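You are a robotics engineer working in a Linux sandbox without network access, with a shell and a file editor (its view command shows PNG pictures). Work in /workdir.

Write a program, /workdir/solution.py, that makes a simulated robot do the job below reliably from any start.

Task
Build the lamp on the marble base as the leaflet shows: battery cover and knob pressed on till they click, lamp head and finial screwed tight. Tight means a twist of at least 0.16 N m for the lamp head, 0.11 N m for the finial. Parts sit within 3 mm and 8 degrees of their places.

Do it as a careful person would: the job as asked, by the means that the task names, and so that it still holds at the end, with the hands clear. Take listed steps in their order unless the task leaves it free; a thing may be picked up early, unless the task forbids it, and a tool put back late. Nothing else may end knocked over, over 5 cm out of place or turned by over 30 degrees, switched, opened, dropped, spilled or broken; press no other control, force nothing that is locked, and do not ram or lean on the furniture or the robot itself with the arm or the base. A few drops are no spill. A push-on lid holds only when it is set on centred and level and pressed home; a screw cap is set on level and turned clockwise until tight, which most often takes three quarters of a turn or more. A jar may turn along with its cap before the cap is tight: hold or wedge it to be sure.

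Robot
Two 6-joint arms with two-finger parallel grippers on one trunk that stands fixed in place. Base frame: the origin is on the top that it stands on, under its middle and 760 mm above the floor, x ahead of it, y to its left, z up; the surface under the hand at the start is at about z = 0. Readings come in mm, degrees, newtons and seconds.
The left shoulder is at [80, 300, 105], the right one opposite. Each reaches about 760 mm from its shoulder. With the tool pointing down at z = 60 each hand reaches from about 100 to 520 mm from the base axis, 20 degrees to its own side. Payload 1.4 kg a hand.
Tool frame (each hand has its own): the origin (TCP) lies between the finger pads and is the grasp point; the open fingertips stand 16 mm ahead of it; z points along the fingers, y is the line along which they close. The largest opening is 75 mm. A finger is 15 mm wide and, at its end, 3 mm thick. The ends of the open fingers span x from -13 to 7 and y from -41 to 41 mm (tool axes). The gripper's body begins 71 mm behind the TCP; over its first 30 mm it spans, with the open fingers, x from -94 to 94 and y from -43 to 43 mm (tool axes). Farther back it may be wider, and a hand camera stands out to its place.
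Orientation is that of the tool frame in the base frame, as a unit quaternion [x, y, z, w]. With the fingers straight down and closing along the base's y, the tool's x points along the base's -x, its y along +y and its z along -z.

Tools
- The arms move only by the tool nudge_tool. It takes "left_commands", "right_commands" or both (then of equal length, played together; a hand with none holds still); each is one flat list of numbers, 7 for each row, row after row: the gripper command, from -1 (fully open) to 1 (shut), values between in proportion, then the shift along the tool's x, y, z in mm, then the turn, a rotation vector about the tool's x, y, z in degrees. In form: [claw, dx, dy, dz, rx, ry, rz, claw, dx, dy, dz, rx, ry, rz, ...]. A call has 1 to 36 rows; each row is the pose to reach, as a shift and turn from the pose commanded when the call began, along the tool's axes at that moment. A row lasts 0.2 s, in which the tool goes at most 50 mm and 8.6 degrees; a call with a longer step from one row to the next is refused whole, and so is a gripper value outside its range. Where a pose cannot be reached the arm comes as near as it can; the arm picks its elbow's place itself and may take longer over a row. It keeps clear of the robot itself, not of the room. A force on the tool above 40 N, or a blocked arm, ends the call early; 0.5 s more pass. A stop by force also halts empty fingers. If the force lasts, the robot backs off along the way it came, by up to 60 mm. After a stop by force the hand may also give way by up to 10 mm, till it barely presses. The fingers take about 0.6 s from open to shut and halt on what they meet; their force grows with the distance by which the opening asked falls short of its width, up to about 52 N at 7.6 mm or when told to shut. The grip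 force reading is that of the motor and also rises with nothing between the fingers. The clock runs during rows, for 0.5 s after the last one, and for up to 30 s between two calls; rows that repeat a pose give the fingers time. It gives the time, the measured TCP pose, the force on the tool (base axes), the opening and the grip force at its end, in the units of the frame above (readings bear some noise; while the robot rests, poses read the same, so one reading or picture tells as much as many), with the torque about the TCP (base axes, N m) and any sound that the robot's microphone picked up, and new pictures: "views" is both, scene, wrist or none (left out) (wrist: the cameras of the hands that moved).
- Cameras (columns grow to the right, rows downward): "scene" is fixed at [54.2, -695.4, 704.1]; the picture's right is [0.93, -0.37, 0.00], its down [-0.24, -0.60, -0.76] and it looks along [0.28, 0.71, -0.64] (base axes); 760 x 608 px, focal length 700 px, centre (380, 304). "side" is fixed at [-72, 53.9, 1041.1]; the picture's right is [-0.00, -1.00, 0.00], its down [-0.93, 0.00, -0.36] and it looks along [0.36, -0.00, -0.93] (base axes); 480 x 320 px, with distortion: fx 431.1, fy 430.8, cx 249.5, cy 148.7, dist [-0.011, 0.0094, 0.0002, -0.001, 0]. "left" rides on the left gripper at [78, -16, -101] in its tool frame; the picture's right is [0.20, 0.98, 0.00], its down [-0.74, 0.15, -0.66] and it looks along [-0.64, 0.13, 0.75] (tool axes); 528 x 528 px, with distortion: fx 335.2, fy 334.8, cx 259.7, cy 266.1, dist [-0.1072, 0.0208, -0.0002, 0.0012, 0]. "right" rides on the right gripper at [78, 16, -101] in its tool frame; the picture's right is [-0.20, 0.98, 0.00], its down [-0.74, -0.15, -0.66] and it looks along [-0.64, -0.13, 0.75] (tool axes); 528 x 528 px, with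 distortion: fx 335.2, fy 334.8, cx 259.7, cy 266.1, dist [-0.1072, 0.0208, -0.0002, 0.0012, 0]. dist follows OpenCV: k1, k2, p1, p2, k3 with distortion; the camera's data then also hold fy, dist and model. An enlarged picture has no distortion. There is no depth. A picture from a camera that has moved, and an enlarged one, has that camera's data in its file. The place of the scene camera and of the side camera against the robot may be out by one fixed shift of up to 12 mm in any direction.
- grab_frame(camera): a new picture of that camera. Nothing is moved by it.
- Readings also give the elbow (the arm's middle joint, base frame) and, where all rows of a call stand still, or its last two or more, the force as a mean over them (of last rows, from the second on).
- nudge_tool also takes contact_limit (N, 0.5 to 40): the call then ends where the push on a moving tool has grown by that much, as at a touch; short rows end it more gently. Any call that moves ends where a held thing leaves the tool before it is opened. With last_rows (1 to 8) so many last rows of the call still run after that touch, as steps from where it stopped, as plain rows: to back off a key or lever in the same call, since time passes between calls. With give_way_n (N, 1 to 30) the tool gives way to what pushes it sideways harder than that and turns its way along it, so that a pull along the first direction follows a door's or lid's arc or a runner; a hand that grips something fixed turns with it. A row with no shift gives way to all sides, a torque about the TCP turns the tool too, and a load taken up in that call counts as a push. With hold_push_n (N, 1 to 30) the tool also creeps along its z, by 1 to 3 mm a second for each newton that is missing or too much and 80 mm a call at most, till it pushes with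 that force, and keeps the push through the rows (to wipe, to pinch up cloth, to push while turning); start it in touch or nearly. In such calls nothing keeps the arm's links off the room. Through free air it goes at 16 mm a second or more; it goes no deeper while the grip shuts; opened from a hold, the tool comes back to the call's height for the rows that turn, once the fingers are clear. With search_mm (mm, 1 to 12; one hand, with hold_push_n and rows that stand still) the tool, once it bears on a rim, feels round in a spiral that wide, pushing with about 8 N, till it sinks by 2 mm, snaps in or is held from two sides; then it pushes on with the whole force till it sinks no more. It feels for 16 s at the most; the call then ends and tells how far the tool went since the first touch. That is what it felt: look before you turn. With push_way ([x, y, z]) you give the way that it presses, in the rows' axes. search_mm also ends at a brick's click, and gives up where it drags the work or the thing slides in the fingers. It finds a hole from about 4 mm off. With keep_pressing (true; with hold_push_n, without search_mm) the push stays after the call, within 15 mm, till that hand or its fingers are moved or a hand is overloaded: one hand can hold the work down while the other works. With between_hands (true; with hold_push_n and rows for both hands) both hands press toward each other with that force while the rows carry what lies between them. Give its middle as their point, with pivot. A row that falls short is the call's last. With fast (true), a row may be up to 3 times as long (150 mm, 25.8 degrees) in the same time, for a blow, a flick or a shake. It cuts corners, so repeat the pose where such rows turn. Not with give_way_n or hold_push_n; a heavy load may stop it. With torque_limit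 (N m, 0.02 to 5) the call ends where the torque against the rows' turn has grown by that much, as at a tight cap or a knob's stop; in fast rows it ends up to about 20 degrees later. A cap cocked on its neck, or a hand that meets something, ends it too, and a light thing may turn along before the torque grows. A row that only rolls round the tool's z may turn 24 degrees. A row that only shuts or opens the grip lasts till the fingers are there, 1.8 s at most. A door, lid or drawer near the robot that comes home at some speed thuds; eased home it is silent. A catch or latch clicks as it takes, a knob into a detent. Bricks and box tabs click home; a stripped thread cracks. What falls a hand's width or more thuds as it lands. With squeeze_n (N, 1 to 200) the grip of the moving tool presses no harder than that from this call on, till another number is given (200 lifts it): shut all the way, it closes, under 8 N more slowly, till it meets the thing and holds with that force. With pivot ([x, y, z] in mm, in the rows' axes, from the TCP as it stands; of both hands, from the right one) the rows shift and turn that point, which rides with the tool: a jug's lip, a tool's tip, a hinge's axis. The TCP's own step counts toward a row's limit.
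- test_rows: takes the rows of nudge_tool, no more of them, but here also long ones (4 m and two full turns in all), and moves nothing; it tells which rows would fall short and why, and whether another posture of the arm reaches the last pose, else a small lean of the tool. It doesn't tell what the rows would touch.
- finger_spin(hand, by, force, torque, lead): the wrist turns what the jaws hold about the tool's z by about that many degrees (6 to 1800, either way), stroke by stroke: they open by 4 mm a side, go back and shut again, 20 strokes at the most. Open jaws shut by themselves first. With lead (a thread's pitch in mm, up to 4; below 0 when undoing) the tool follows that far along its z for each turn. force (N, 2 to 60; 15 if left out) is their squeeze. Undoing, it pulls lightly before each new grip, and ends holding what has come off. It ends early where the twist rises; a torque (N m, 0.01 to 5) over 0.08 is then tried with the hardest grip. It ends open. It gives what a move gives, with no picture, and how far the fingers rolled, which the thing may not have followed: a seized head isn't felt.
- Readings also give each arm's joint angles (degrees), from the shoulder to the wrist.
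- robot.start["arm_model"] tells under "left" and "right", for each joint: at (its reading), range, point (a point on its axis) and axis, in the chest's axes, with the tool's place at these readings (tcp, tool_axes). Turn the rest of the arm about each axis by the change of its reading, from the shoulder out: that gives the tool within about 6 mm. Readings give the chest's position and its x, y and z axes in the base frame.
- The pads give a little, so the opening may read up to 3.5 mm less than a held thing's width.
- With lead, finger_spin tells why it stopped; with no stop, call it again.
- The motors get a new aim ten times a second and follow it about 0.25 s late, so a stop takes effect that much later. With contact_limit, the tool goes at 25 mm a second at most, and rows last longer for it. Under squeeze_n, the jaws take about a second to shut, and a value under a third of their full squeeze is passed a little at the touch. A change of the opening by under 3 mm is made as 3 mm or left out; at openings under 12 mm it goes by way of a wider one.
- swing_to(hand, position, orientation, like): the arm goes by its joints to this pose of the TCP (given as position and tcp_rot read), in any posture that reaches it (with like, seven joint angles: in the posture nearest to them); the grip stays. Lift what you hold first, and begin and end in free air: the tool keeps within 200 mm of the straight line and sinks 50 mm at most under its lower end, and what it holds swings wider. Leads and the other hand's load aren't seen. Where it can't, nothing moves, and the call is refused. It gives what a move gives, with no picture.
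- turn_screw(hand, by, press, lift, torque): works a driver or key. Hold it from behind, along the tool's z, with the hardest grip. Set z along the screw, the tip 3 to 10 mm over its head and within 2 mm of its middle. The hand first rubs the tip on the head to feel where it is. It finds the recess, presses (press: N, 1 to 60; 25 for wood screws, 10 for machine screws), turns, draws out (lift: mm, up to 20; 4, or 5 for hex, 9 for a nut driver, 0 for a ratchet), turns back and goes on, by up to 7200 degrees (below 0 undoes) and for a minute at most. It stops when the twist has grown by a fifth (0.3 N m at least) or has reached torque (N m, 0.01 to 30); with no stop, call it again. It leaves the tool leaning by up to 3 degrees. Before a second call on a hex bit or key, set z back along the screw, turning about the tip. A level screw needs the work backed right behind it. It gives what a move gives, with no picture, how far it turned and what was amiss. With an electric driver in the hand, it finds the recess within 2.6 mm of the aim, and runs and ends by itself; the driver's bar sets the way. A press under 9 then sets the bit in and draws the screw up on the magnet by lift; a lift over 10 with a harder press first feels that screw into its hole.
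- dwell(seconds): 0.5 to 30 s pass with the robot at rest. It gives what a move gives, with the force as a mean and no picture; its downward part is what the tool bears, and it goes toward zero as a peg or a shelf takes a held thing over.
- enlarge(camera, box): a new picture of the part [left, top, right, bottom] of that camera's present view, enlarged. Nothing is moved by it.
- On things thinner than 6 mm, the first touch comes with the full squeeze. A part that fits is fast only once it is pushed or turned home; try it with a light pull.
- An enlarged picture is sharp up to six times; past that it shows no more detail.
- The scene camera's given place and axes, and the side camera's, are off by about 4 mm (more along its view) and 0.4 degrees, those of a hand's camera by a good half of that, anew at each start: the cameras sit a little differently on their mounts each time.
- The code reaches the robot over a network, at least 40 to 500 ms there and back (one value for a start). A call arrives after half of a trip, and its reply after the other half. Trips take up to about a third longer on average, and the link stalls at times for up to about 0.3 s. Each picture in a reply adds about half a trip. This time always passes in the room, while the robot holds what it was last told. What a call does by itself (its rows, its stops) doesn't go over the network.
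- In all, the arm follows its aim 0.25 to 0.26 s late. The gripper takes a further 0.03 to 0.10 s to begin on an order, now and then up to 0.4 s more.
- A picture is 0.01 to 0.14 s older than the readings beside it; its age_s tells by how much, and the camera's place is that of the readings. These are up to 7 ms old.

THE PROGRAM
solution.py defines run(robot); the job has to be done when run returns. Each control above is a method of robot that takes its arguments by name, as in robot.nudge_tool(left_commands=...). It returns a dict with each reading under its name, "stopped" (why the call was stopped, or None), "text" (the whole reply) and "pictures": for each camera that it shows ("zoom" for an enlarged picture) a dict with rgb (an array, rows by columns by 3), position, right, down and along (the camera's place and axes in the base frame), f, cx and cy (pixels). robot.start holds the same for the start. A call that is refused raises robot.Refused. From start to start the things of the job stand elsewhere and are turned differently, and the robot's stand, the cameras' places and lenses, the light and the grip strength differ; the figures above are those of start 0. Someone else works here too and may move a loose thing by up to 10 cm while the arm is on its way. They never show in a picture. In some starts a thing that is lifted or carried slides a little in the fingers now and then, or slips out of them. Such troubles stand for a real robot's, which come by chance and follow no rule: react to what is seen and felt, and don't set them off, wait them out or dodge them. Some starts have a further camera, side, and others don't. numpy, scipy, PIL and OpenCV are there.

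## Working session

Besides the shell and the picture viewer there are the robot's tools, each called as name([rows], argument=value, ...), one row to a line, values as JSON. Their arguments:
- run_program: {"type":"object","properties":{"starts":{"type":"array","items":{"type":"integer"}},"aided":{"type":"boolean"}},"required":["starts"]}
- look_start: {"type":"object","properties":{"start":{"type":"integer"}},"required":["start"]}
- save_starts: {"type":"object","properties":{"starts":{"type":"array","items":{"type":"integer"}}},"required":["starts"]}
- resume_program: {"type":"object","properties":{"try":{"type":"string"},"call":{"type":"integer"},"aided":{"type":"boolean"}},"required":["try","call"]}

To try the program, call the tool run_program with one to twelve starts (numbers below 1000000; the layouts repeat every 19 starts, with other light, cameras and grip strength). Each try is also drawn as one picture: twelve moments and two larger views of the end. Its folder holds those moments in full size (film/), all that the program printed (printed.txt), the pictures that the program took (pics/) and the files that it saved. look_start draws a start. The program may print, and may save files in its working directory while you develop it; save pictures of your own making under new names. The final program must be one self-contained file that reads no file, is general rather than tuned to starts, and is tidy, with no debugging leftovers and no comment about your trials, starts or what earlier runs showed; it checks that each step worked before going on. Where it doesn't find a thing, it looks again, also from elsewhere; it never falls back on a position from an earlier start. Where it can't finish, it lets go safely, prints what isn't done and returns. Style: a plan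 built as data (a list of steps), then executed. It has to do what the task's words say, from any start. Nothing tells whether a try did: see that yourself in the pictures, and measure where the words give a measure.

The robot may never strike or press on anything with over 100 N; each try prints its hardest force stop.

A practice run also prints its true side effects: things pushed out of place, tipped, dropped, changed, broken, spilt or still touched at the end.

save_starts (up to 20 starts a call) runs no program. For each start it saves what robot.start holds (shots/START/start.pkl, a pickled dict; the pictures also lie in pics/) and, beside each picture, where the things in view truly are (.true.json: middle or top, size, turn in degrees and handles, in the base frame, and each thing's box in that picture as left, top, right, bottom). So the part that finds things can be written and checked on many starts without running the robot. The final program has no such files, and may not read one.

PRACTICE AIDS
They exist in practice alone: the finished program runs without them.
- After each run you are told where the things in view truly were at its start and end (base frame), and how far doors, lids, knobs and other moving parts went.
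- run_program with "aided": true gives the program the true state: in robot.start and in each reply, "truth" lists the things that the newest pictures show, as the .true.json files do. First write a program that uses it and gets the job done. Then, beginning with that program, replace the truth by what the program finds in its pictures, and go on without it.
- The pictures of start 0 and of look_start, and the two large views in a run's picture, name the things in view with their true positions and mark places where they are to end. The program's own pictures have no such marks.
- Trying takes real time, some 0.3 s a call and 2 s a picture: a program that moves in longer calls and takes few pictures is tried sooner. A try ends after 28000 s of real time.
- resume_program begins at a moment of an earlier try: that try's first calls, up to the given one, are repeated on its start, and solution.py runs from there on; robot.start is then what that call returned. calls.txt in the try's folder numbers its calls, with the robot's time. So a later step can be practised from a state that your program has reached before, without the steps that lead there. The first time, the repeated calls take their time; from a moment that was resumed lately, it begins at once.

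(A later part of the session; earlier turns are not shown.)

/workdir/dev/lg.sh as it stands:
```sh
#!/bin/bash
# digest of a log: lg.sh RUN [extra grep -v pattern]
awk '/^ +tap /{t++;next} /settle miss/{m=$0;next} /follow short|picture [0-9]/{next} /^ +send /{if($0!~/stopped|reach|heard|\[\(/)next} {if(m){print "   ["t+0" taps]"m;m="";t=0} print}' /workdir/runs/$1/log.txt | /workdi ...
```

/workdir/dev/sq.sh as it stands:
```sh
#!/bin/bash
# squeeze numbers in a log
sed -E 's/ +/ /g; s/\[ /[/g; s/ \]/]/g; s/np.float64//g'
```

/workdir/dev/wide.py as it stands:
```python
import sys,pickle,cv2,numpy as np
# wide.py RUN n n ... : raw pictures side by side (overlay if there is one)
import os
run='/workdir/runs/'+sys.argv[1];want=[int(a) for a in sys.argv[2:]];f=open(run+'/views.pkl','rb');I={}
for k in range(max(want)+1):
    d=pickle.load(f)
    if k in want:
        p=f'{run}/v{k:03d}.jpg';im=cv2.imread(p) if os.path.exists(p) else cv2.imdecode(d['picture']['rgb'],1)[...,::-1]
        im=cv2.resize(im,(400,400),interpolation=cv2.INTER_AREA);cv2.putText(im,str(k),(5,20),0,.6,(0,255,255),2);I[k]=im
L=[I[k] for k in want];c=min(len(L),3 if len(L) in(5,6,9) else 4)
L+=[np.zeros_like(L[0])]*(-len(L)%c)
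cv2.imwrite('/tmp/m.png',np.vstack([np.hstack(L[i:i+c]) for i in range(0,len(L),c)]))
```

run_program(starts=[152,153,154,155,156,157,159,160,163,164,168,169])

```text
start 152: the program ran to its end; ended at 1889 s after 836 calls; force stops 0; side effects: none; picture: runs/026_start152/film.png
truly, at the start (base frame, mm): column foot middle [285.0, -199.0, 11.0], turned -108.0 degrees; clear block middle [306.0, -280.0, 18.0], turned -95.0 degrees; spacer ring middle [321.0, -136.0, 10.0], turned -129.0 degrees; amber block middle [505.0, -103.0, 17.0], turned -84.0 degrees; spacer ring middle [378.0, -343.0, 5.0], turned 149.0 degrees; green block middle [433.0, -123.0, 15.0], turned 26.0 degrees; spacer ring middle [510.0, -325.0, 5.0], turned 60.0 degrees; red bead middle [477.0, -250.0, 14.0], turned 95.0 degrees; battery pack middle [291.0, 356.0, 16.0], turned -123.0 degrees; diffuser tube middle [230.0, 194.0, 26.0], turned -84.0 degrees; lampshade middle [417.0, 283.0, 49.0], turned -84.0 degrees; battery cover middle [283.0, 280.0, 13.0], turned 151.0 degrees; dimmer knob middle [202.0, 418.0, 9.0], turned -60.0 degrees; lamp head middle [424.0, -219.0, 19.0], turned -23.0 degrees; finial middle [209.0, 262.0, 17.0], turned -108.0 degrees; lamp parts tray middle [342.0, 276.0, 6.0], turned -84.0 degrees
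truly, at the end (base frame, mm): column foot middle [409.0, 50.0, 38.0], turned -28.0 degrees; clear block middle [409.0, 50.0, 57.0], turned -128.0 degrees; spacer ring middle [409.0, 50.0, 75.0], turned -111.0 degrees; amber block middle [409.0, 50.0, 92.0], turned -129.0 degrees; spacer ring middle [409.0, 50.0, 139.0], turned -177.0 degrees; green block middle [409.0, 50.0, 124.0], turned 55.0 degrees; spacer ring middle [409.0, 50.0, 109.0], turned 94.0 degrees; red bead middle [409.0, 50.0, 153.0], turned 144.0 degrees; battery pack middle [414.0, -2.0, 31.0], turned -84.0 degrees; diffuser tube middle [408.0, 50.0, 199.0], turned -155.0 degrees; lampshade middle [409.0, 51.0, 194.0], turned -89.0 degrees; battery cover middle [414.0, -2.0, 40.0], turned 95.0 degrees; dimmer knob middle [404.0, 102.0, 41.0], turned 7.0 degrees; lamp head middle [409.0, 50.0, 203.0], turned 178.0 degrees; finial middle [409.0, 50.0, 249.0], turned 123.0 degrees; lamp parts tray middle [342.0, 276.0, 6.0], turned -84.0 degrees
The lamp is built.

start 153: the program ran to its end; ended at 2188 s after 888 calls; force stops 0; side effects: none; picture: runs/026_start153/film.png
truly, at the start (base frame, mm): column foot middle [184.0, -163.0, 11.0], turned -93.0 degrees; clear block middle [234.0, -246.0, 18.0], turned -127.0 degrees; spacer ring middle [230.0, -317.0, 5.0], turned -37.0 degrees; amber block middle [408.0, -102.0, 17.0], turned -93.0 degrees; spacer ring middle [347.0, -162.0, 10.0], turned -38.0 degrees; green block middle [247.0, -82.0, 15.0], turned 20.0 degrees; spacer ring middle [359.0, -326.0, 5.0], turned -122.0 degrees; red bead middle [428.0, -260.0, 14.0], turned -72.0 degrees; battery pack middle [297.0, 384.0, 16.0], turned -9.0 degrees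; diffuser tube middle [196.0, 237.0, 26.0], turned -93.0 degrees; lampshade middle [394.0, 296.0, 49.0], turned -93.0 degrees; battery cover middle [265.0, 251.0, 13.0], turned -5.0 degrees; dimmer knob middle [229.0, 453.0, 9.0], turned 99.0 degrees; lamp head middle [411.0, -162.0, 19.0], turned 25.0 degrees; finial middle [225.0, 335.0, 17.0], turned 98.0 degrees; lamp parts tray middle [319.0, 300.0, 6.0], turned -93.0 degrees
truly, at the end (base frame, mm): column foot middle [337.0, 64.0, 38.0], turned -53.0 degrees; clear block middle [336.0, 64.0, 57.0], turned -2.0 degrees; spacer ring middle [337.0, 64.0, 139.0], turned 89.0 degrees; amber block middle [337.0, 64.0, 92.0], turned -95.0 degrees; spacer ring middle [337.0, 64.0, 75.0], turned -13.0 degrees; green block middle [337.0, 65.0, 124.0], turned -5.0 degrees; spacer ring middle [337.0, 64.0, 109.0], turned -68.0 degrees; red bead middle [337.0, 65.0, 153.0], turned -3.0 degrees; battery pack middle [334.0, 12.0, 31.0], turned -93.0 degrees; diffuser tube middle [336.0, 64.0, 199.0], turned -46.0 degrees; lampshade middle [337.0, 65.0, 194.0], turned -108.0 degrees; battery cover middle [334.0, 12.0, 40.0], turned 87.0 degrees; dimmer knob middle [340.0, 116.0, 41.0], turned 171.0 degrees; lamp head middle [337.0, 64.0, 203.0], turned 150.0 degrees; finial middle [337.0, 64.0, 249.0], turned -48.0 degrees; lamp parts tray middle [294.0, -169.0, 6.0], turned -93.0 degrees
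truly, parts that move: kettle lid turns from 0 (shut) to 82 (open) degrees: -0 at the start, -0 to -0 on the way, -0 at the end
dimmer knob: the dimmer knob is 4.6 mm off its seat
dimmer knob: the dimmer knob is 5.8 mm off its seat
lamp head: the lamp head is not where it was
The lamp is built.

start 154: the program ran to its end; ended at 1485 s after 551 calls; force stops 0; side effects: none; picture: runs/026_start154/film.png
truly, at the start (base frame, mm): column foot middle [233.0, -160.0, 11.0], turned -169.0 degrees; clear block middle [316.0, -256.0, 18.0], turned -35.0 degrees; spacer ring middle [497.0, -228.0, 10.0], turned 134.0 degrees; amber block middle [464.0, -100.0, 17.0], turned -89.0 degrees; spacer ring middle [385.0, -308.0, 5.0], turned -91.0 degrees; green block middle [239.0, -227.0, 15.0], turned 174.0 degrees; spacer ring middle [216.0, -311.0, 5.0], turned 58.0 degrees; red bead middle [293.0, -105.0, 14.0], turned -119.0 degrees; battery pack middle [159.0, 442.0, 10.0], turned 117.0 degrees; diffuser tube middle [229.0, 225.0, 26.0], turned -86.0 degrees; lampshade middle [419.0, 309.0, 49.0], turned -86.0 degrees; battery cover middle [296.0, 248.0, 13.0], turned 2.0 degrees; dimmer knob middle [229.0, 279.0, 14.0], turned -170.0 degrees; lamp head middle [443.0, -181.0, 19.0], turned 8.0 degrees; finial middle [246.0, 331.0, 17.0], turned 112.0 degrees; lamp parts tray middle [344.0, 303.0, 6.0], turned -86.0 degrees
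truly, at the end (base frame, mm): column foot middle [390.0, 71.0, 38.0], turned -104.0 degrees; clear block middle [316.0, -256.0, 18.0], turned -35.0 degrees; spacer ring middle [497.0, -228.0, 10.0], turned 134.0 degrees; amber block middle [464.0, -100.0, 17.0], turned -89.0 degrees; spacer ring middle [385.0, -308.0, 5.0], turned -91.0 degrees; green block middle [239.0, -227.0, 15.0], turned 174.0 degrees; spacer ring middle [216.0, -311.0, 5.0], turned 58.0 degrees; red bead middle [293.0, -105.0, 14.0], turned -119.0 degrees; battery pack middle [394.0, 19.0, 31.0], turned -86.0 degrees; diffuser tube middle [229.0, 225.0, 26.0], turned -86.0 degrees; lampshade middle [419.0, 309.0, 49.0], turned -86.0 degrees; battery cover middle [394.0, 19.0, 40.0], turned 94.0 degrees; dimmer knob middle [387.0, 123.0, 41.0], turned -165.0 degrees; lamp head middle [443.0, -179.0, 19.0], turned 39.0 degrees; finial middle [246.0, 331.0, 17.0], turned 112.0 degrees; lamp parts tray middle [344.0, 303.0, 6.0], turned -86.0 degrees
truly, parts that move: kettle lid turns from 0 (shut) to 82 (open) degrees: -0 at the start, -0 to -0 on the way, -0 at the end
battery pack: the left arm stopped in row 8 (left hand): the held thing left the tool
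battery pack: the left arm stopped in row 9 (left hand): the held thing left the tool
battery pack: the battery pack is not where it was
clear block: no grip takes the clear block to its seat
clear block: the clear block is not where it was
clear block: the clear block is not in sight
clear block: the clear block is not in sight
clear block: the clear block is not in sight
clear block: the clear block is not in sight
Giving up: the clear block could not be fitted. Not fitted: clear block, first ring, amber block, second ring, green block, third ring, red bead, lamp head, diffuser tube, lampshade, finial.

start 155: the program ran to its end; ended at 2206 s after 972 calls; force stops 0; side effects: none; picture: runs/026_start155/film.png
truly, at the start (base frame, mm): column foot middle [212.0, -191.0, 11.0], turned -95.0 degrees; clear block middle [304.0, -139.0, 18.0], turned -42.0 degrees; spacer ring middle [302.0, -218.0, 10.0], turned 145.0 degrees; amber block middle [447.0, -140.0, 17.0], turned -50.0 degrees; spacer ring middle [453.0, -372.0, 5.0], turned 120.0 degrees; green block middle [233.0, -351.0, 10.0], turned 84.0 degrees; spacer ring middle [372.0, -131.0, 10.0], turned 28.0 degrees; red bead middle [177.0, -274.0, 14.0], turned -118.0 degrees; battery pack middle [254.0, 422.0, 11.0], turned 74.0 degrees; diffuser tube middle [270.0, 257.0, 26.0], turned 60.0 degrees; lampshade middle [457.0, 207.0, 49.0], turned -97.0 degrees; battery cover middle [326.0, 208.0, 13.0], turned -9.0 degrees; dimmer knob middle [247.0, 333.0, 14.0], turned -46.0 degrees; lamp head middle [369.0, -245.0, 19.0], turned -35.0 degrees; finial middle [336.0, 411.0, 12.0], turned -148.0 degrees; lamp parts tray middle [384.0, 253.0, 6.0], turned -97.0 degrees
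truly, at the end (base frame, mm): column foot middle [386.0, 16.0, 38.0], turned -30.0 degrees; clear block middle [386.0, 17.0, 57.0], turned -8.0 degrees; spacer ring middle [386.0, 16.0, 75.0], turned -169.0 degrees; amber block middle [386.0, 16.0, 92.0], turned -6.0 degrees; spacer ring middle [386.0, 17.0, 139.0], turned 157.0 degrees; green block middle [387.0, 16.0, 124.0], turned -144.0 degrees; spacer ring middle [387.0, 16.0, 109.0], turned 35.0 degrees; red bead middle [386.0, 17.0, 153.0], turned -82.0 degrees; battery pack middle [380.0, -35.0, 31.0], turned 83.0 degrees; diffuser tube middle [387.0, 16.0, 199.0], turned -37.0 degrees; lampshade middle [387.0, 16.0, 194.0], turned -118.0 degrees; battery cover middle [380.0, -35.0, 40.0], turned 82.0 degrees; lamp head middle [386.0, 16.0, 203.0], turned -171.0 degrees; finial middle [386.0, 16.0, 249.0], turned -21.0 degrees; lamp parts tray middle [321.0, -200.0, 6.0], turned -95.0 degrees; lamp parts tray middle [384.0, 253.0, 6.0], turned -97.0 degrees
battery pack: the battery pack is 3.3 mm off its seat
finial: the left arm stopped in row 19 (left hand): the held thing left the tool
The lamp is built.

start 156: the program ran to its end; ended at 2746 s after 1177 calls; force stops 0; side effects: none; picture: runs/026_start156/film.png
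truly, at the start (base frame, mm): column foot middle [297.0, -290.0, 11.0], turned -7.0 degrees; clear block middle [325.0, -376.0, 18.0], turned 107.0 degrees; spacer ring middle [246.0, -238.0, 10.0], turned -20.0 degrees; amber block middle [441.0, -216.0, 17.0], turned -102.0 degrees; spacer ring middle [371.0, -446.0, 5.0], turned 153.0 degrees; green block middle [308.0, -227.0, 15.0], turned 49.0 degrees; spacer ring middle [191.0, -437.0, 5.0], turned 29.0 degrees; red bead middle [454.0, -445.0, 9.0], turned 103.0 degrees; battery pack middle [275.0, 215.0, 16.0], turned 6.0 degrees; diffuser tube middle [194.0, 129.0, 26.0], turned 176.0 degrees; lampshade middle [404.0, 166.0, 49.0], turned -87.0 degrees; battery cover middle [284.0, 125.0, 13.0], turned -43.0 degrees; dimmer knob middle [224.0, 327.0, 9.0], turned 139.0 degrees; lamp head middle [415.0, -290.0, 19.0], turned 159.0 degrees; finial middle [207.0, 178.0, 17.0], turned -10.0 degrees; lamp parts tray middle [360.0, -293.0, 6.0], turned -90.0 degrees
truly, at the end (base frame, mm): column foot middle [390.0, -58.0, 38.0], turned -20.0 degrees; clear block middle [390.0, -58.0, 57.0], turned -180.0 degrees; spacer ring middle [390.0, -59.0, 75.0], turned -33.0 degrees; amber block middle [390.0, -58.0, 92.0], turned -137.0 degrees; spacer ring middle [390.0, -58.0, 109.0], turned -176.0 degrees; green block middle [390.0, -58.0, 124.0], turned 44.0 degrees; spacer ring middle [390.0, -58.0, 139.0], turned 164.0 degrees; red bead middle [390.0, -58.0, 153.0], turned 132.0 degrees; battery pack middle [390.0, -110.0, 31.0], turned 89.0 degrees; diffuser tube middle [390.0, -58.0, 199.0], turned 124.0 degrees; lampshade middle [390.0, -58.0, 194.0], turned -100.0 degrees; battery cover middle [390.0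, -110.0, 40.0], turned -90.0 degrees; dimmer knob middle [390.0, -6.0, 41.0], turned 49.0 degrees; lamp head middle [390.0, -58.0, 203.0], turned -168.0 degrees; finial middle [390.0, -58.0, 249.0], turned 178.0 degrees; kettle lid middle [506.0, 422.0, 215.0], turned to -0.0 degrees (shut 0.0, open 82.0)
truly, parts that move: kettle lid turns from 0 (shut) to 82 (open) degrees: -0 at the start, -0 to -0 on the way, -0 at the end
battery cover: the battery cover does not go on
battery cover: the battery cover does not go on
battery cover: the battery cover does not go home
column foot: the right arm stopped in row 8 (right hand): the held thing left the tool
diffuser tube: the diffuser tube is not where it was
The lamp is built.

start 157: the program ran to its end; ended at 2537 s after 1070 calls; force stops 0; side effects: none; picture: runs/026_start157/film.png
truly, at the start (base frame, mm): column foot middle [256.0, -265.0, 11.0], turned 39.0 degrees; clear block middle [341.0, -421.0, 13.0], turned 157.0 degrees; spacer ring middle [314.0, -233.0, 10.0], turned -147.0 degrees; amber block middle [486.0, -188.0, 17.0], turned -86.0 degrees; spacer ring middle [367.0, -203.0, 10.0], turned -56.0 degrees; green block middle [425.0, -217.0, 15.0], turned -102.0 degrees; spacer ring middle [242.0, -206.0, 10.0], turned 24.0 degrees; red bead middle [471.0, -359.0, 15.0], turned 171.0 degrees; battery pack middle [253.0, 245.0, 16.0], turned -145.0 degrees; diffuser tube middle [223.0, 112.0, 26.0], turned -86.0 degrees; lampshade middle [412.0, 195.0, 49.0], turned -86.0 degrees; battery cover middle [289.0, 135.0, 13.0], turned 2.0 degrees; dimmer knob middle [292.0, 340.0, 9.0], turned -18.0 degrees; lamp head middle [476.0, -293.0, 19.0], turned -150.0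 degrees; finial middle [187.0, 250.0, 17.0], turned -86.0 degrees; lamp parts tray middle [381.0, -268.0, 6.0], turned -86.0 degrees
truly, at the end (base frame, mm): column foot middle [394.0, -32.0, 38.0], turned 27.0 degrees; clear block middle [394.0, -32.0, 57.0], turned -177.0 degrees; spacer ring middle [394.0, -32.0, 109.0], turned -130.0 degrees; amber block middle [394.0, -32.0, 92.0], turned -87.0 degrees; spacer ring middle [394.0, -32.0, 139.0], turned -38.0 degrees; green block middle [394.0, -33.0, 124.0], turned -87.0 degrees; spacer ring middle [395.0, -32.0, 75.0], turned 89.0 degrees; red bead middle [394.0, -32.0, 153.0], turned -66.0 degrees; battery pack middle [398.0, -84.0, 31.0], turned -86.0 degrees; diffuser tube middle [394.0, -31.0, 199.0], turned -113.0 degrees; lampshade middle [394.0, -33.0, 194.0], turned -87.0 degrees; battery cover middle [398.0, -84.0, 40.0], turned -85.0 degrees; dimmer knob middle [390.0, 20.0, 41.0], turned -55.0 degrees; lamp head middle [394.0, -32.0, 203.0], turned -132.0 degrees; finial middle [394.0, -32.0, 249.0], turned 86.0 degrees; kettle lid middle [469.0, 456.0, 215.0], turned to -0.0 degrees (shut 0.0, open 82.0)
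truly, parts that move: kettle lid turns from 0 (shut) to 82 (open) degrees: -0 at the start, -0 to -0 on the way, -0 at the end
clear block: the right arm stopped in row 7 (right hand): the held thing left the tool
lamp head: the lamp head is not where it was
lamp head: the right arm stopped in row 6 (right hand): the held thing left the tool
The lamp is built.

start 159: the program ran to its end; ended at 1976 s after 849 calls; force stops 0; side effects: none; picture: runs/026_start159/film.png
truly, at the start (base frame, mm): column foot middle [323.0, -332.0, 6.0], turned -11.0 degrees; clear block middle [390.0, -194.0, 18.0], turned -16.0 degrees; spacer ring middle [196.0, -329.0, 5.0], turned -172.0 degrees; amber block middle [459.0, -120.0, 17.0], turned -94.0 degrees; spacer ring middle [232.0, -102.0, 10.0], turned 157.0 degrees; green block middle [287.0, -142.0, 15.0], turned -153.0 degrees; spacer ring middle [224.0, -229.0, 10.0], turned 9.0 degrees; red bead middle [408.0, -334.0, 9.0], turned -104.0 degrees; battery pack middle [311.0, 335.0, 16.0], turned -3.0 degrees; diffuser tube middle [316.0, 435.0, 21.0], turned 48.0 degrees; lampshade middle [432.0, 267.0, 49.0], turned -96.0 degrees; battery cover middle [234.0, 206.0, 13.0], turned 177.0 degrees; dimmer knob middle [220.0, 443.0, 9.0], turned -127.0 degrees; lamp head middle [303.0, -216.0, 19.0], turned -164.0 degrees; finial middle [313.0, 267.0, 17.0], turned 134.0 degrees; lamp parts tray middle [357.0, 275.0, 6.0], turned -96.0 degrees
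truly, at the end (base frame, mm): column foot middle [391.0, 48.0, 38.0], turned 94.0 degrees; clear block middle [390.0, 48.0, 57.0], turned -6.0 degrees; spacer ring middle [390.0, 47.0, 109.0], turned -55.0 degrees; amber block middle [390.0, 47.0, 92.0], turned -94.0 degrees; green block middle [390.0, 47.0, 124.0], turned -140.0 degrees; spacer ring middle [391.0, 47.0, 75.0], turned -23.0 degrees; red bead middle [390.0, 48.0, 153.0], turned 27.0 degrees; battery pack middle [387.0, -5.0, 31.0], turned 86.0 degrees; diffuser tube middle [390.0, 47.0, 199.0], turned -19.0 degrees; lampshade middle [390.0, 47.0, 194.0], turned -98.0 degrees; battery cover middle [387.0, -5.0, 40.0], turned -94.0 degrees; lamp head middle [390.0, 47.0, 203.0], turned 69.0 degrees; finial middle [390.0, 47.0, 249.0], turned -15.0 degrees; lamp parts tray middle [357.0, 275.0, 6.0], turned -96.0 degrees; lamp parts tray middle [345.0, -186.0, 6.0], turned -94.0 degrees; marble lamp base middle [390.0, 47.0, 85.0], turned -94.0 degrees
truly, parts that move: kettle lid turns from 0 (shut) to 82 (open) degrees: -0 at the start, -0 to -0 on the way, -0 at the end
The lamp is built.

start 160: the program ran to its end; ended at 2423 s after 1015 calls; force stops 0; side effects: none; picture: runs/026_start160/film.png
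truly, at the start (base frame, mm): column foot middle [244.0, -418.0, 6.0], turned 23.0 degrees; clear block middle [465.0, -443.0, 13.0], turned -171.0 degrees; spacer ring middle [401.0, -425.0, 5.0], turned 37.0 degrees; amber block middle [481.0, -223.0, 17.0], turned -95.0 degrees; spacer ring middle [293.0, -321.0, 10.0], turned -72.0 degrees; green block middle [364.0, -234.0, 15.0], turned 122.0 degrees; spacer ring middle [226.0, -222.0, 10.0], turned -101.0 degrees; red bead middle [468.0, -368.0, 14.0], turned -95.0 degrees; battery pack middle [370.0, 339.0, 11.0], turned 135.0 degrees; diffuser tube middle [274.0, 110.0, 26.0], turned -93.0 degrees; lampshade middle [473.0, 170.0, 49.0], turned -93.0 degrees; battery cover middle [338.0, 161.0, 13.0], turned 81.0 degrees; dimmer knob middle [270.0, 278.0, 14.0], turned -61.0 degrees; lamp head middle [446.0, -315.0, 19.0], turned -128.0 degrees; finial middle [277.0, 163.0, 17.0], turned 18.0 degrees; lamp parts tray middle [365.0, -285.0, 6.0], turned -95.0 degrees
truly, at the end (base frame, mm): column foot middle [415.0, -55.0, 38.0], turned 170.0 degrees; clear block middle [416.0, -55.0, 57.0], turned -95.0 degrees; spacer ring middle [415.0, -54.0, 109.0], turned 172.0 degrees; amber block middle [415.0, -55.0, 92.0], turned -94.0 degrees; spacer ring middle [415.0, -54.0, 75.0], turned -61.0 degrees; green block middle [415.0, -54.0, 124.0], turned 129.0 degrees; spacer ring middle [415.0, -54.0, 139.0], turned -30.0 degrees; red bead middle [415.0, -54.0, 153.0], turned -39.0 degrees; diffuser tube middle [415.0, -53.0, 199.0], turned -96.0 degrees; lampshade middle [415.0, -54.0, 194.0], turned -97.0 degrees; battery cover middle [411.0, -106.0, 40.0], turned 85.0 degrees; dimmer knob middle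 [420.0, -2.0, 41.0], turned -109.0 degrees; lamp head middle [415.0, -54.0, 203.0], turned 144.0 degrees; finial middle [415.0, -54.0, 249.0], turned -159.0 degrees; water jug middle [336.0, 510.0, 105.0], turned 105.0 degrees; lamp parts tray middle [398.0, 173.0, 6.0], turned -93.0 degrees
second ring: the right arm stopped in row 6 (right hand): the held thing left the tool
diffuser tube: the diffuser tube is not in the fingers as it should be
diffuser tube: the diffuser tube is not where it was
lampshade: the lampshade is 3.0 mm off its seat
The lamp is built.

start 163: the program ran to its end; ended at 1462 s after 730 calls; force stops 0; side effects: none; picture: runs/026_start163/film.png
truly, at the start (base frame, mm): column foot middle [399.0, -139.0, 11.0], turned 178.0 degrees; clear block middle [303.0, -365.0, 13.0], turned 150.0 degrees; spacer ring middle [504.0, -132.0, 10.0], turned -87.0 degrees; amber block middle [485.0, -352.0, 12.0], turned -104.0 degrees; spacer ring middle [501.0, -217.0, 10.0], turned 5.0 degrees; green block middle [442.0, -223.0, 15.0], turned -89.0 degrees; spacer ring middle [241.0, -256.0, 10.0], turned -27.0 degrees; red bead middle [327.0, -153.0, 14.0], turned -9.0 degrees; battery pack middle [301.0, 296.0, 16.0], turned 9.0 degrees; diffuser tube middle [246.0, 165.0, 26.0], turned -84.0 degrees; lampshade middle [433.0, 255.0, 49.0], turned -84.0 degrees; battery cover middle [316.0, 233.0, 13.0], turned 102.0 degrees; dimmer knob middle [198.0, 385.0, 9.0], turned 6.0 degrees; lamp head middle [347.0, -254.0, 19.0], turned 28.0 degrees; finial middle [255.0, 282.0, 17.0], turned 45.0 degrees; lamp parts tray middle [358.0, 247.0, 6.0], turned -84.0 degrees
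truly, at the end (base frame, mm): column foot middle [418.0, 26.0, 38.0], turned -156.0 degrees; clear block middle [418.0, 27.0, 57.0], turned -176.0 degrees; spacer ring middle [417.0, 27.0, 75.0], turned -112.0 degrees; amber block middle [418.0, 27.0, 92.0], turned -41.0 degrees; spacer ring middle [501.0, -217.0, 10.0], turned 5.0 degrees; green block middle [442.0, -223.0, 15.0], turned -89.0 degrees; spacer ring middle [241.0, -256.0, 10.0], turned -27.0 degrees; red bead middle [325.0, -153.0, 14.0], turned -9.0 degrees; battery pack middle [422.0, -25.0, 31.0], turned 94.0 degrees; diffuser tube middle [246.0, 165.0, 26.0], turned -84.0 degrees; lampshade middle [433.0, 255.0, 49.0], turned -84.0 degrees; battery cover middle [422.0, -25.0, 40.0], turned 94.0 degrees; dimmer knob middle [414.0, 79.0, 41.0], turned 103.0 degrees; lamp head middle [348.0, -255.0, 19.0], turned -3.0 degrees; finial middle [255.0, 282.0, 17.0], turned 45.0 degrees; lamp parts tray middle [358.0, 247.0, 6.0], turned -84.0 degrees
truly, parts that move: kettle lid turns from 0 (shut) to 82 (open) degrees: -0 at the start, -0 to -0 on the way, -0 at the end
column foot: the column foot is not in the fingers as it should be
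first ring: the first ring is not in the fingers as it should be
amber block: the amber block is not where it was
amber block: the amber block does not go on
amber block: the amber block is not in the fingers as it should be
second ring: the second ring is not where it was
second ring: the second ring is not where it was
second ring: the second ring is not where it was
second ring: the second ring is not where it was
second ring: the second ring is not where it was
second ring: the second ring is not where it was
Giving up: the second ring could not be fitted. Not fitted: second ring, green block, third ring, red bead, lamp head, diffuser tube, lampshade, finial.

start 164: the program ran to its end; ended at 2495 s after 1039 calls; force stops 0; side effects: none; picture: runs/026_start164/film.png
truly, at the start (base frame, mm): column foot middle [391.0, -174.0, 11.0], turned -177.0 degrees; clear block middle [336.0, -292.0, 18.0], turned -94.0 degrees; spacer ring middle [411.0, -237.0, 10.0], turned -49.0 degrees; amber block middle [456.0, -154.0, 17.0], turned -94.0 degrees; spacer ring middle [295.0, -202.0, 10.0], turned -3.0 degrees; green block middle [265.0, -365.0, 10.0], turned 120.0 degrees; spacer ring middle [467.0, -362.0, 5.0], turned 28.0 degrees; red bead middle [406.0, -369.0, 9.0], turned 83.0 degrees; battery pack middle [308.0, 405.0, 11.0], turned 41.0 degrees; diffuser tube middle [242.0, 187.0, 26.0], turned -95.0 degrees; lampshade middle [443.0, 238.0, 49.0], turned -95.0 degrees; battery cover middle [312.0, 199.0, 13.0], turned -7.0 degrees; dimmer knob middle [245.0, 408.0, 9.0], turned -51.0 degrees; lamp head middle [276.0, -261.0, 19.0], turned -6.0 degrees; finial middle [240.0, 254.0, 17.0], turned 14.0 degrees; lamp parts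 tray middle [368.0, 246.0, 6.0], turned -95.0 degrees
truly, at the end (base frame, mm): column foot middle [388.0, 12.0, 38.0], turned -138.0 degrees; clear block middle [387.0, 12.0, 57.0], turned -6.0 degrees; spacer ring middle [387.0, 13.0, 75.0], turned -60.0 degrees; amber block middle [387.0, 13.0, 92.0], turned -50.0 degrees; spacer ring middle [387.0, 13.0, 109.0], turned 15.0 degrees; green block middle [387.0, 13.0, 124.0], turned -95.0 degrees; spacer ring middle [387.0, 13.0, 139.0], turned 157.0 degrees; red bead middle [387.0, 13.0, 153.0], turned -149.0 degrees; battery pack middle [384.0, -39.0, 31.0], turned -94.0 degrees; diffuser tube middle [387.0, 13.0, 199.0], turned -164.0 degrees; lampshade middle [388.0, 13.0, 194.0], turned -96.0 degrees; battery cover middle [384.0, -39.0, 40.0], turned 85.0 degrees; dimmer knob middle [391.0, 65.0, 41.0], turned 52.0 degrees; lamp head middle [388.0, 13.0, 203.0], turned 169.0 degrees; finial middle [388.0, 13.0, 249.0], turned 144.0 degrees; lamp parts tray middle [341.0, -219.0, 6.0], turned -94.0 degrees
battery pack: the left arm does not reach [325. 400.  34.]
second ring: the right arm stopped in row 7 (right hand): the held thing left the tool
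green block: the right arm does not reach [394.   1. 200.]
diffuser tube: the diffuser tube is not in the fingers as it should be
The lamp is built.

start 168: the program ran to its end; ended at 2036 s after 826 calls; force stops 0; side effects: none; picture: runs/026_start168/film.png
truly, at the start (base frame, mm): column foot middle [232.0, -266.0, 11.0], turned -39.0 degrees; clear block middle [380.0, -277.0, 18.0], turned -178.0 degrees; spacer ring middle [416.0, -209.0, 10.0], turned -8.0 degrees; amber block middle [479.0, -310.0, 17.0], turned 165.0 degrees; spacer ring middle [293.0, -383.0, 5.0], turned 130.0 degrees; green block middle [355.0, -342.0, 15.0], turned -66.0 degrees; spacer ring middle [482.0, -173.0, 10.0], turned 30.0 degrees; red bead middle [376.0, -400.0, 9.0], turned 89.0 degrees; battery pack middle [289.0, 276.0, 16.0], turned 64.0 degrees; diffuser tube middle [201.0, 147.0, 26.0], turned 42.0 degrees; lampshade middle [414.0, 205.0, 49.0], turned -92.0 degrees; battery cover middle [283.0, 209.0, 13.0], turned 179.0 degrees; dimmer knob middle [212.0, 205.0, 14.0], turned -25.0 degrees; lamp head middle [361.0, -189.0, 19.0], turned 73.0 degrees; finial middle [267.0, 369.0, 12.0], turned -10.0 degrees; lamp parts tray middle [368.0, -248.0, 6.0], turned -89.0 degrees
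truly, at the end (base frame, mm): column foot middle [394.0, -13.0, 38.0], turned 10.0 degrees; clear block middle [394.0, -13.0, 57.0], turned -173.0 degrees; spacer ring middle [395.0, -13.0, 109.0], turned 33.0 degrees; amber block middle [394.0, -13.0, 92.0], turned 179.0 degrees; spacer ring middle [395.0, -13.0, 139.0], turned -111.0 degrees; green block middle [395.0, -13.0, 124.0], turned 47.0 degrees; spacer ring middle [394.0, -13.0, 75.0], turned 90.0 degrees; red bead middle [395.0, -13.0, 153.0], turned -168.0 degrees; battery pack middle [395.0, -65.0, 31.0], turned 90.0 degrees; diffuser tube middle [394.0, -13.0, 199.0], turned -3.0 degrees; lampshade middle [395.0, -12.0, 194.0], turned -92.0 degrees; battery cover middle [395.0, -65.0, 40.0], turned -90.0 degrees; dimmer knob middle [394.0, 39.0, 41.0], turned -10.0 degrees; lamp head middle [394.0, -13.0, 203.0], turned -178.0 degrees; finial middle [394.0, -13.0, 249.0], turned 72.0 degrees; lamp parts tray middle [368.0, -248.0, 6.0], turned -89.0 degrees
column foot: the fingers missed the column foot
column foot: the fingers missed the column foot
The lamp is built.

start 169: the program ran to its end; ended at 2022 s after 868 calls; force stops 0; side effects: none; picture: runs/026_start169/film.png
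truly, at the start (base frame, mm): column foot middle [433.0, -270.0, 11.0], turned -14.0 degrees; clear block middle [479.0, -347.0, 13.0], turned 50.0 degrees; spacer ring middle [448.0, -158.0, 10.0], turned -78.0 degrees; amber block middle [495.0, -122.0, 17.0], turned -86.0 degrees; spacer ring middle [383.0, -344.0, 5.0], turned -125.0 degrees; green block middle [376.0, -147.0, 15.0], turned 94.0 degrees; spacer ring middle [310.0, -141.0, 10.0], turned 168.0 degrees; red bead middle [313.0, -367.0, 9.0], turned 36.0 degrees; battery pack middle [317.0, 278.0, 16.0], turned -102.0 degrees; diffuser tube middle [236.0, 172.0, 26.0], turned 8.0 degrees; lampshade middle [441.0, 270.0, 49.0], turned -84.0 degrees; battery cover middle [320.0, 206.0, 13.0], turned 4.0 degrees; dimmer knob middle [267.0, 345.0, 14.0], turned 124.0 degrees; lamp head middle [509.0, -192.0, 19.0], turned 98.0 degrees; finial middle [241.0, 233.0, 17.0], turned -156.0 degrees; lamp parts tray middle [366.0, 263.0, 6.0], turned -84.0 degrees
truly, at the end (base frame, mm): column foot middle [419.0, 32.0, 38.0], turned 5.0 degrees; clear block middle [419.0, 32.0, 57.0], turned 140.0 degrees; spacer ring middle [419.0, 33.0, 75.0], turned -73.0 degrees; amber block middle [419.0, 32.0, 92.0], turned -130.0 degrees; spacer ring middle [419.0, 32.0, 139.0], turned -30.0 degrees; green block middle [419.0, 32.0, 124.0], turned 94.0 degrees; spacer ring middle [419.0, 32.0, 109.0], turned 173.0 degrees; red bead middle [419.0, 32.0, 153.0], turned 85.0 degrees; diffuser tube middle [419.0, 32.0, 199.0], turned -50.0 degrees; lampshade middle [420.0, 32.0, 194.0], turned -89.0 degrees; battery cover middle [424.0, -20.0, 40.0], turned 95.0 degrees; dimmer knob middle [414.0, 84.0, 41.0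], turned 84.0 degrees; lamp head middle [419.0, 32.0, 203.0], turned 163.0 degrees; finial middle [419.0, 32.0, 249.0], turned -32.0 degrees; lamp parts tray middle [366.0, 263.0, 6.0], turned -84.0 degrees; lamp parts tray middle [390.0, -202.0, 6.0], turned -86.0 degrees
truly, parts that move: kettle lid turns from 0 (shut) to 82 (open) degrees: -0 at the start, -0 to -0 on the way, -0 at the end
column foot: the column foot is not where it was
third ring: the third ring is not where it was
The lamp is built.
```

```bash
cd /workdir/dev; cp -r src src_026; W=170 ./lg.sh 026_start154 "cameras|^ +File|~~|weight|watch|lamp seen|swing|^cover|review|fingers|taps|^ *\[|face" | head -120
```

```text
features 3713 3641 0.2645423670039687 
base [398.59 61.16 -5.71] 427 [406.59 70.16 -5.71] [0. 0. 4.54] 0.6666368009776659
level 0.10413231930760766 0.36952114559238775 [(array([405.55, 69.71]), 4.2971517328292075)] 
tray left [357.76 302.47 0.] [0. 0. 4.72] [-30.22 235.69 0.] 0.5057883797838766
tray right [370.72 -177.22 0.] [0. 0. 1.47] [-53.24 -243.62 0.] 0.6391467488565966
features 5687 5124 0.4068703993230714 
level 0.15996813836927157 0.7719199371116994 [(array([402.81, 69.55]), 3.8428901879696205), (array([357.53, 302.29]), 4.296344644765371), (array([368.63, -177.96]), 1.008
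 found battery pack [175.64 432.06 9.67] 27 89 0.74
 marks 0.6 0.41
 found lampshade [430.53 308.59 4.04] 4 0 0.71
 found battery cover [308.09 247.65 3.62] 91 1 0.67
 found lamp head [415.46 -187.18 25.27] 98 102 0.63
 found amber block [476.15 -100.76 3.17] 1 0 0.62
 found column foot [244.35 -160.66 3.89] 0 0 0.6
 found finial [256.98 330.81 4.6] 0 0 0.59
 found green block [250.68 -227.14 3.29] -2 0 0.53
 found red bead [304.53 -107.05 4.52] 0 0 0.51
 found first ring [393.96 -307.89 -0.25] 0 1 0.51
 found dimmer knob [241.25 278.12 4.79] 0 0 0.46
 found second ring [227.11 -312.9 0.12] 0 0 0.45
 found third ring [507.81 -229.42 3.92] 0 0 0.45
 found clear block [412.72 -387.92 -0.25] 1 0 0.29
 found diffuser tube [236.16 -471.97 19.] 88 91 0.52
 found clear block [457.81 -562.82 -0.42] 22 1 0.49
CHECKPOINT 91 next step 0 [] wall 1305 cpu 210
STEP battery pack
 way -inf ('left', 109, (-5.5)) relay -84.83355484145584
 locate battery pack [1.45 -0.27 -0.41] [-0. -0. 0.15] support 0.81 0.27
 landed 24 -1.5
 locate battery pack [1.44 2.11 0.14] [0. 0. -0.13] support 0.65 0.28
 HALT left 295.9 [173.62 444.87 58.58] F [-0.6, -0.7, -1.6] 35.9 stopped in row 8 (left hand): the held thing left the tool
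TROUBLE the left arm stopped in row 8 (left hand): the held thing left the tool [' self.halt(self.reply["stopped"].split(";")[0])', ' File "solution.py", line 740, in hal
 found battery pack [178.81 424.58 0.01] 41 1 0.67
 way -inf ('left', 15, (-8.4)) relay -22.155740773772443
 locate battery pack [0.62 2.55 -0.95] [-0. -0. -0.4] support 0.61 0.34
 landed 24 0.4
 locate battery pack [1.09 1.29 0.29] [0. 0. 0.03] support 0.64 0.29
 inspect battery pack [-1.32 -0.09 1.21] [-0.33 2.72 -0.51] held y 0.09 support 0.79
 HALT left 346.0 [244.57 392.71 133.28] F [-0.3, 0.6, -1.7] 38.9 stopped in row 9 (left hand): the held thing left the tool
TROUBLE the left arm stopped in row 9 (left hand): the held thing left the tool [' self.halt(self.reply["stopped"].split(";")[0])', ' File "solution.py", line 740, in hal
 found battery pack [236.8 388.78 14.45] 10 90 0.72
 way -inf ('left', 96, (-5.6)) relay -22.71485477155008
 locate battery pack [2.42 -0.92 0.2] [-0. -0. 0.09] support 0.74 0.28
 landed 18 -0.4
 locate battery pack [2.11 -0.21 -0.17] [-0. -0. 0.07] support 0.72 0.3
 inspect battery pack [-0.6 -1.54 -0.23] [0.11 -0.39 0.02] held y 0.09 support 0.71
 way -15.323107472313612 ('left', 15, (-6.0)) relay -inf
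 locate battery pack [2.31 -0.06 -0.31] [-0. 0. -0.47] support 0.03 0.37
TROUBLE the battery pack is not where it was [' tool = self.locate(arm, name, 7) @ hold.grip', ' File "solution.py", line 1648, in locate']
 found battery pack [252.57 67.58 -0.63] 63 0 0.65
 way -15.353812783137716 ('left', 15, (-6.0)) relay -inf
 locate battery pack [1.25 -3.34 -2.8] [0. 0. -0.05] support 0.7 0.38
 landed 24 0.8
 locate battery pack [0.59 -1.62 -0.3] [0. 0. 0.01] support 0.62 0.33
 inspect battery pack [0.11 -0.24 0.03] [0.07 -0.2 -0.1] held y -0.13 support 0.7
 sight [-1.76 -1.32 4.58] [-0.27 0.16 -0.02] support [0.43 0.66] off [-6.35 2.65 52.27] lean 1.2 [68, 69]
 sight [-0.68 -0. -1.04] [0.51 -1.33 0.06] support [0.61 0.45] off [-0.7 0.23 34.37] lean 2.2 [70, 71]
 sight [-0.36 0.03 -0.16] [-0.12 1.91 -0.25] support [0.47 0.71] off [-0.04 0.02 27.74] lean 1.6 [72, 73]
 lowered [0.84 -0.45 7.02] wanted [0. 0. 0.]
 press 14 
 sight [-1.19 0.28 -0.3] [-0.01 0.68 -0.] support [0.69 0.48] off [-0.38 -0.07 19.32] lean 0.4 [74, 75]
 sight [0.47 -0.05 -0.63] [0.9 -0.02 0.62] support [0.61 0.65] off [0.46 -0.08 19.37] lean 0.9 [76, 77]
 CHECK battery pack [0.46 -0.08 -0.63] 0.9
CHECKPOINT 210 next step 1 [] wall 1873 cpu 321
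STEP dimmer knob
 way -11.762077770177946 ('left', 8, (-5.5)) relay -inf
 locate dimmer knob [1.64 0.91 -0.07] [-0. 0. 0.] support 0.46 0.14
 landed 24 0.6
 locate dimmer knob [1.6 0.24 -0.16] [0. 0. -0.] support 0.47 0.14
 inspect dimmer knob [-0.75 -0.36 2.64] [-0.02 -0.53 0.] held y -0.21 support 0.64
 sight [-1.21 -1.12 2.39] [-0.49 0.09 0.] support [0.54 0.66] off [0.08 -0.2 61.56] lean 0.6 [82, 83]
 sight [-0.49 -0.22 -0.24] [-0.01 -0.12 0.01] support [0.68 0.57] off [-0.42 -0. 45.81] lean 0.4 [84, 85]
 sight [0.07 0.08 0.2] [0.31 -0.19 -0.01] support [0.57 0.59] off [0.04 0.21 36.67] lean 1.0 [86, 87]
 lowered [0.23 0.43 1.55] wanted [0. -0. 0.]
 press 14 
 send left 9 584.1 [400.26 121.89 53.28] lag [-0.03 0.06 -0.04 0.09 -0.23 0.02] F [-0.6, 0.9, 2.4] 22.7 [('heard', 'snap')]
 press 24 snap
 sight [0.03 0.16 0.2] [0.25 0.06 0.] support [0.45 0.62] off [0.04 0.16 32.2] lean 0.3 [88, 89]
 CHECK dimmer knob [0.04 0.16 0.2] 0.3
CHECKPOINT 247 next step 2 [] wall 2019 cpu 336
STEP battery cover
 way -15.811977097697435 ('left', 15, (-4.4)) relay -inf
 locate battery cover [2.37 -1.96 -0.66] [-0. 0. 0.81] support 0.75 0.51
 landed 24 0.4
 locate battery cover [1.54 -0.15 0.29] [-0. 0. 0.25] support 0.74 0.56
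 inspect battery cover [-0.54 -0.81 -0.04] [0.36 -0.29 -0.39] held y 0.06 support 0.79
 sight [-1.97 -1.72 2.66] [-0.75 0.34 -0.5] support [0.59 0.81] off [-5.02 -0.86 62.18] lean 0.6 [94, 95]
 sight [-0.01 0.62 0.48] [-0.41 -0.09 -0.13] support [0.8 0.55] off [-0.13 0.33 47.97] lean 0.5 [96, 97]
 sight [0.37 -0.41 0.13] [-0.43 -0.61 0.07] support [0.62 0.8] off [0.71 0.02 33.59] lean 0.3 [98, 99]
 lowered [1.12 -0.47 1.66] wanted [-0. 0. -0.]
 press 14 
 send left 9 663.3 [405.94 18.12 48.17] lag [-0.07 0.13 -0.23 0.45 -0.25 -0.11] F [-1.9, 0.5, 0.9] 28.4 [('heard', 'snap')]
 press 24 snap
 sight [0.09 0.15 -0.27] [-0.32 -0.1 0.42] support [0.72 0.65] off [0.1 0.14 31.73] lean 0.3 [100, 101]
 CHECK battery cover [0.1 0.14 -0.27] 0.3
CHECKPOINT 287 next step 3 [] wall 2221 cpu 351
STEP column foot
 way -11.408009644703627 ('right', 40, (-6.1)) relay -inf
 locate column foot [2.98 1.73 -0.58] [0. -0. -0.] support 0.74 0.16
 landed 24 -1.6
 locate column foot [1.18 0.93 0.52] [0. -0. -0.] support 0.59 0.27
 inspect column foot [0.85 -0. -0.54] [-0.2 -0.45 0.17] held y -0.62 support 0.64
 sight [-1.41 -1.61 0.72] [-0.61 0.27 0.04] support [0.68 0.63] off [-1.1 0.67 185.48] lean 1.0 [106, 107]
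 sight [0.43 -0.18 -0.17] [-0.03 -0.14 0.] support [0.61 0.65] off [0.14 -0.34 174.84] lean 0.7 [108, 109]
 sight [-0.23 0.29 0.4] [-1.42 1.3 0.02] support [0.71 0.61] off [-0.03 0.36 166.66] lean 3.2 [110, 111]
 lowered [1.98 1.69 38.23] wanted [0. 0. 38.]
 sight [-0.09 0.63 -0.06] [0.19 0.49 -0.] support [0.51 0.] off [-0.05 0.63 31.94] lean 0.5 [112, 113]
 CHECK column foot [-0.05 0.63 -0.06] 0.5
CHECKPOINT 322 next step 4 [] wall 2361 cpu 362
STEP clear block
 way -inf None relay -inf
TROUBLE no grip takes the clear block to its seat [' hold, yaw = self.fetch(step)', ' File "solution.py", line 1839, in fetch']
 found clear block [324.47 -251.78 4.41] 17 0 0.5
 way -10.643816300503612 ('right', 40, (-4.8)) relay -inf
 locate clear block [0.53 -2.43 0.3] [-0. 0. -1.76] support 0.27 0.12
TROUBLE the clear block is not where it was [' tool = self.locate(arm, name, 7) @ hold.grip', ' File "solution.py", line 1648, in locate']
TROUBLE the clear block is not in sight [' self.attempt(step)', ' File "solution.py", line 2067, in attempt']
TROUBLE the clear block is not in sight [' self.attempt(step)', ' File "solution.py", line 2067, in attempt']
TROUBLE the clear block is not in sight [' self.attempt(step)', ' File "solution.py", line 2067, in attempt']
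 found diffuser tube [241.1 223.95 5.16] 0 1 0.73
```

```bash
cd /workdir/dev && for s in 152 153 154 155 156 157 159 160 163 164 168 169; do echo $s $(grep -E "^features|^level" ../runs/026_start$s/log.txt | awk '/^features/{printf "%s %s %.2f | ",$2,$3,$4} /^level/{printf "%.2f %.2f | ",$2,$3}') $(grep -m15 found ../runs/026_start$s/log.txt | grep -E "clear|diffuser" | awk '{print $2,$NF}'); done; python3 wide.py 026_start154 4 16 18 20 10 27 29 31
```

```text
152 2959 2898 0.24 | 0.09 0.35 | 4538 4152 0.33 | 0.14 0.50 | diffuser 0.79 clear 0.61
153 3437 3337 0.24 | 0.09 0.37 | 4547 4084 0.30 | 0.13 0.49 | diffuser 0.74 clear 0.64
154 3713 3641 0.26 | 0.10 0.37 | 5687 5124 0.41 | 0.16 0.77 | clear 0.29 diffuser 0.52
155 3023 2953 0.25 | 0.10 0.35 | 4666 4227 0.33 | 0.16 0.77 | diffuser 0.7 clear 0.59
156 3120 3047 0.30 | 0.12 0.38 | 4822 4348 0.46 | 0.19 0.58 | diffuser 0.72 clear 0.29
157 3067 2977 0.26 | 0.11 0.32 | 4969 4585 0.34 | 0.18 0.69 | clear 0.71 diffuser 0.6
159 2979 2928 0.27 | 0.11 0.39 | 4138 3769 0.39 | 0.18 0.77 | clear 0.7 diffuser 0.57
160 2766 2679 0.29 | 0.11 0.38 | 3971 3539 0.40 | 0.18 0.85 | diffuser 0.75 clear 0.59
163 3437 3300 0.25 | 0.09 0.43 | 5155 4644 0.35 | 0.15 0.82 | diffuser 0.64 clear 0.41
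164 3240 3174 0.28 | 0.11 0.36 | 5076 4711 0.36 | 0.14 0.46 | diffuser 0.74 clear 0.67
168 2944 2838 0.26 | 0.10 0.33 | 5422 4966 0.35 | 0.13 0.40 | clear 0.78 diffuser 0.74
169 3615 3496 0.24 | 0.09 0.39 | 5442 4864 0.34 | 0.13 0.47 | diffuser 0.73 clear 0.67
```

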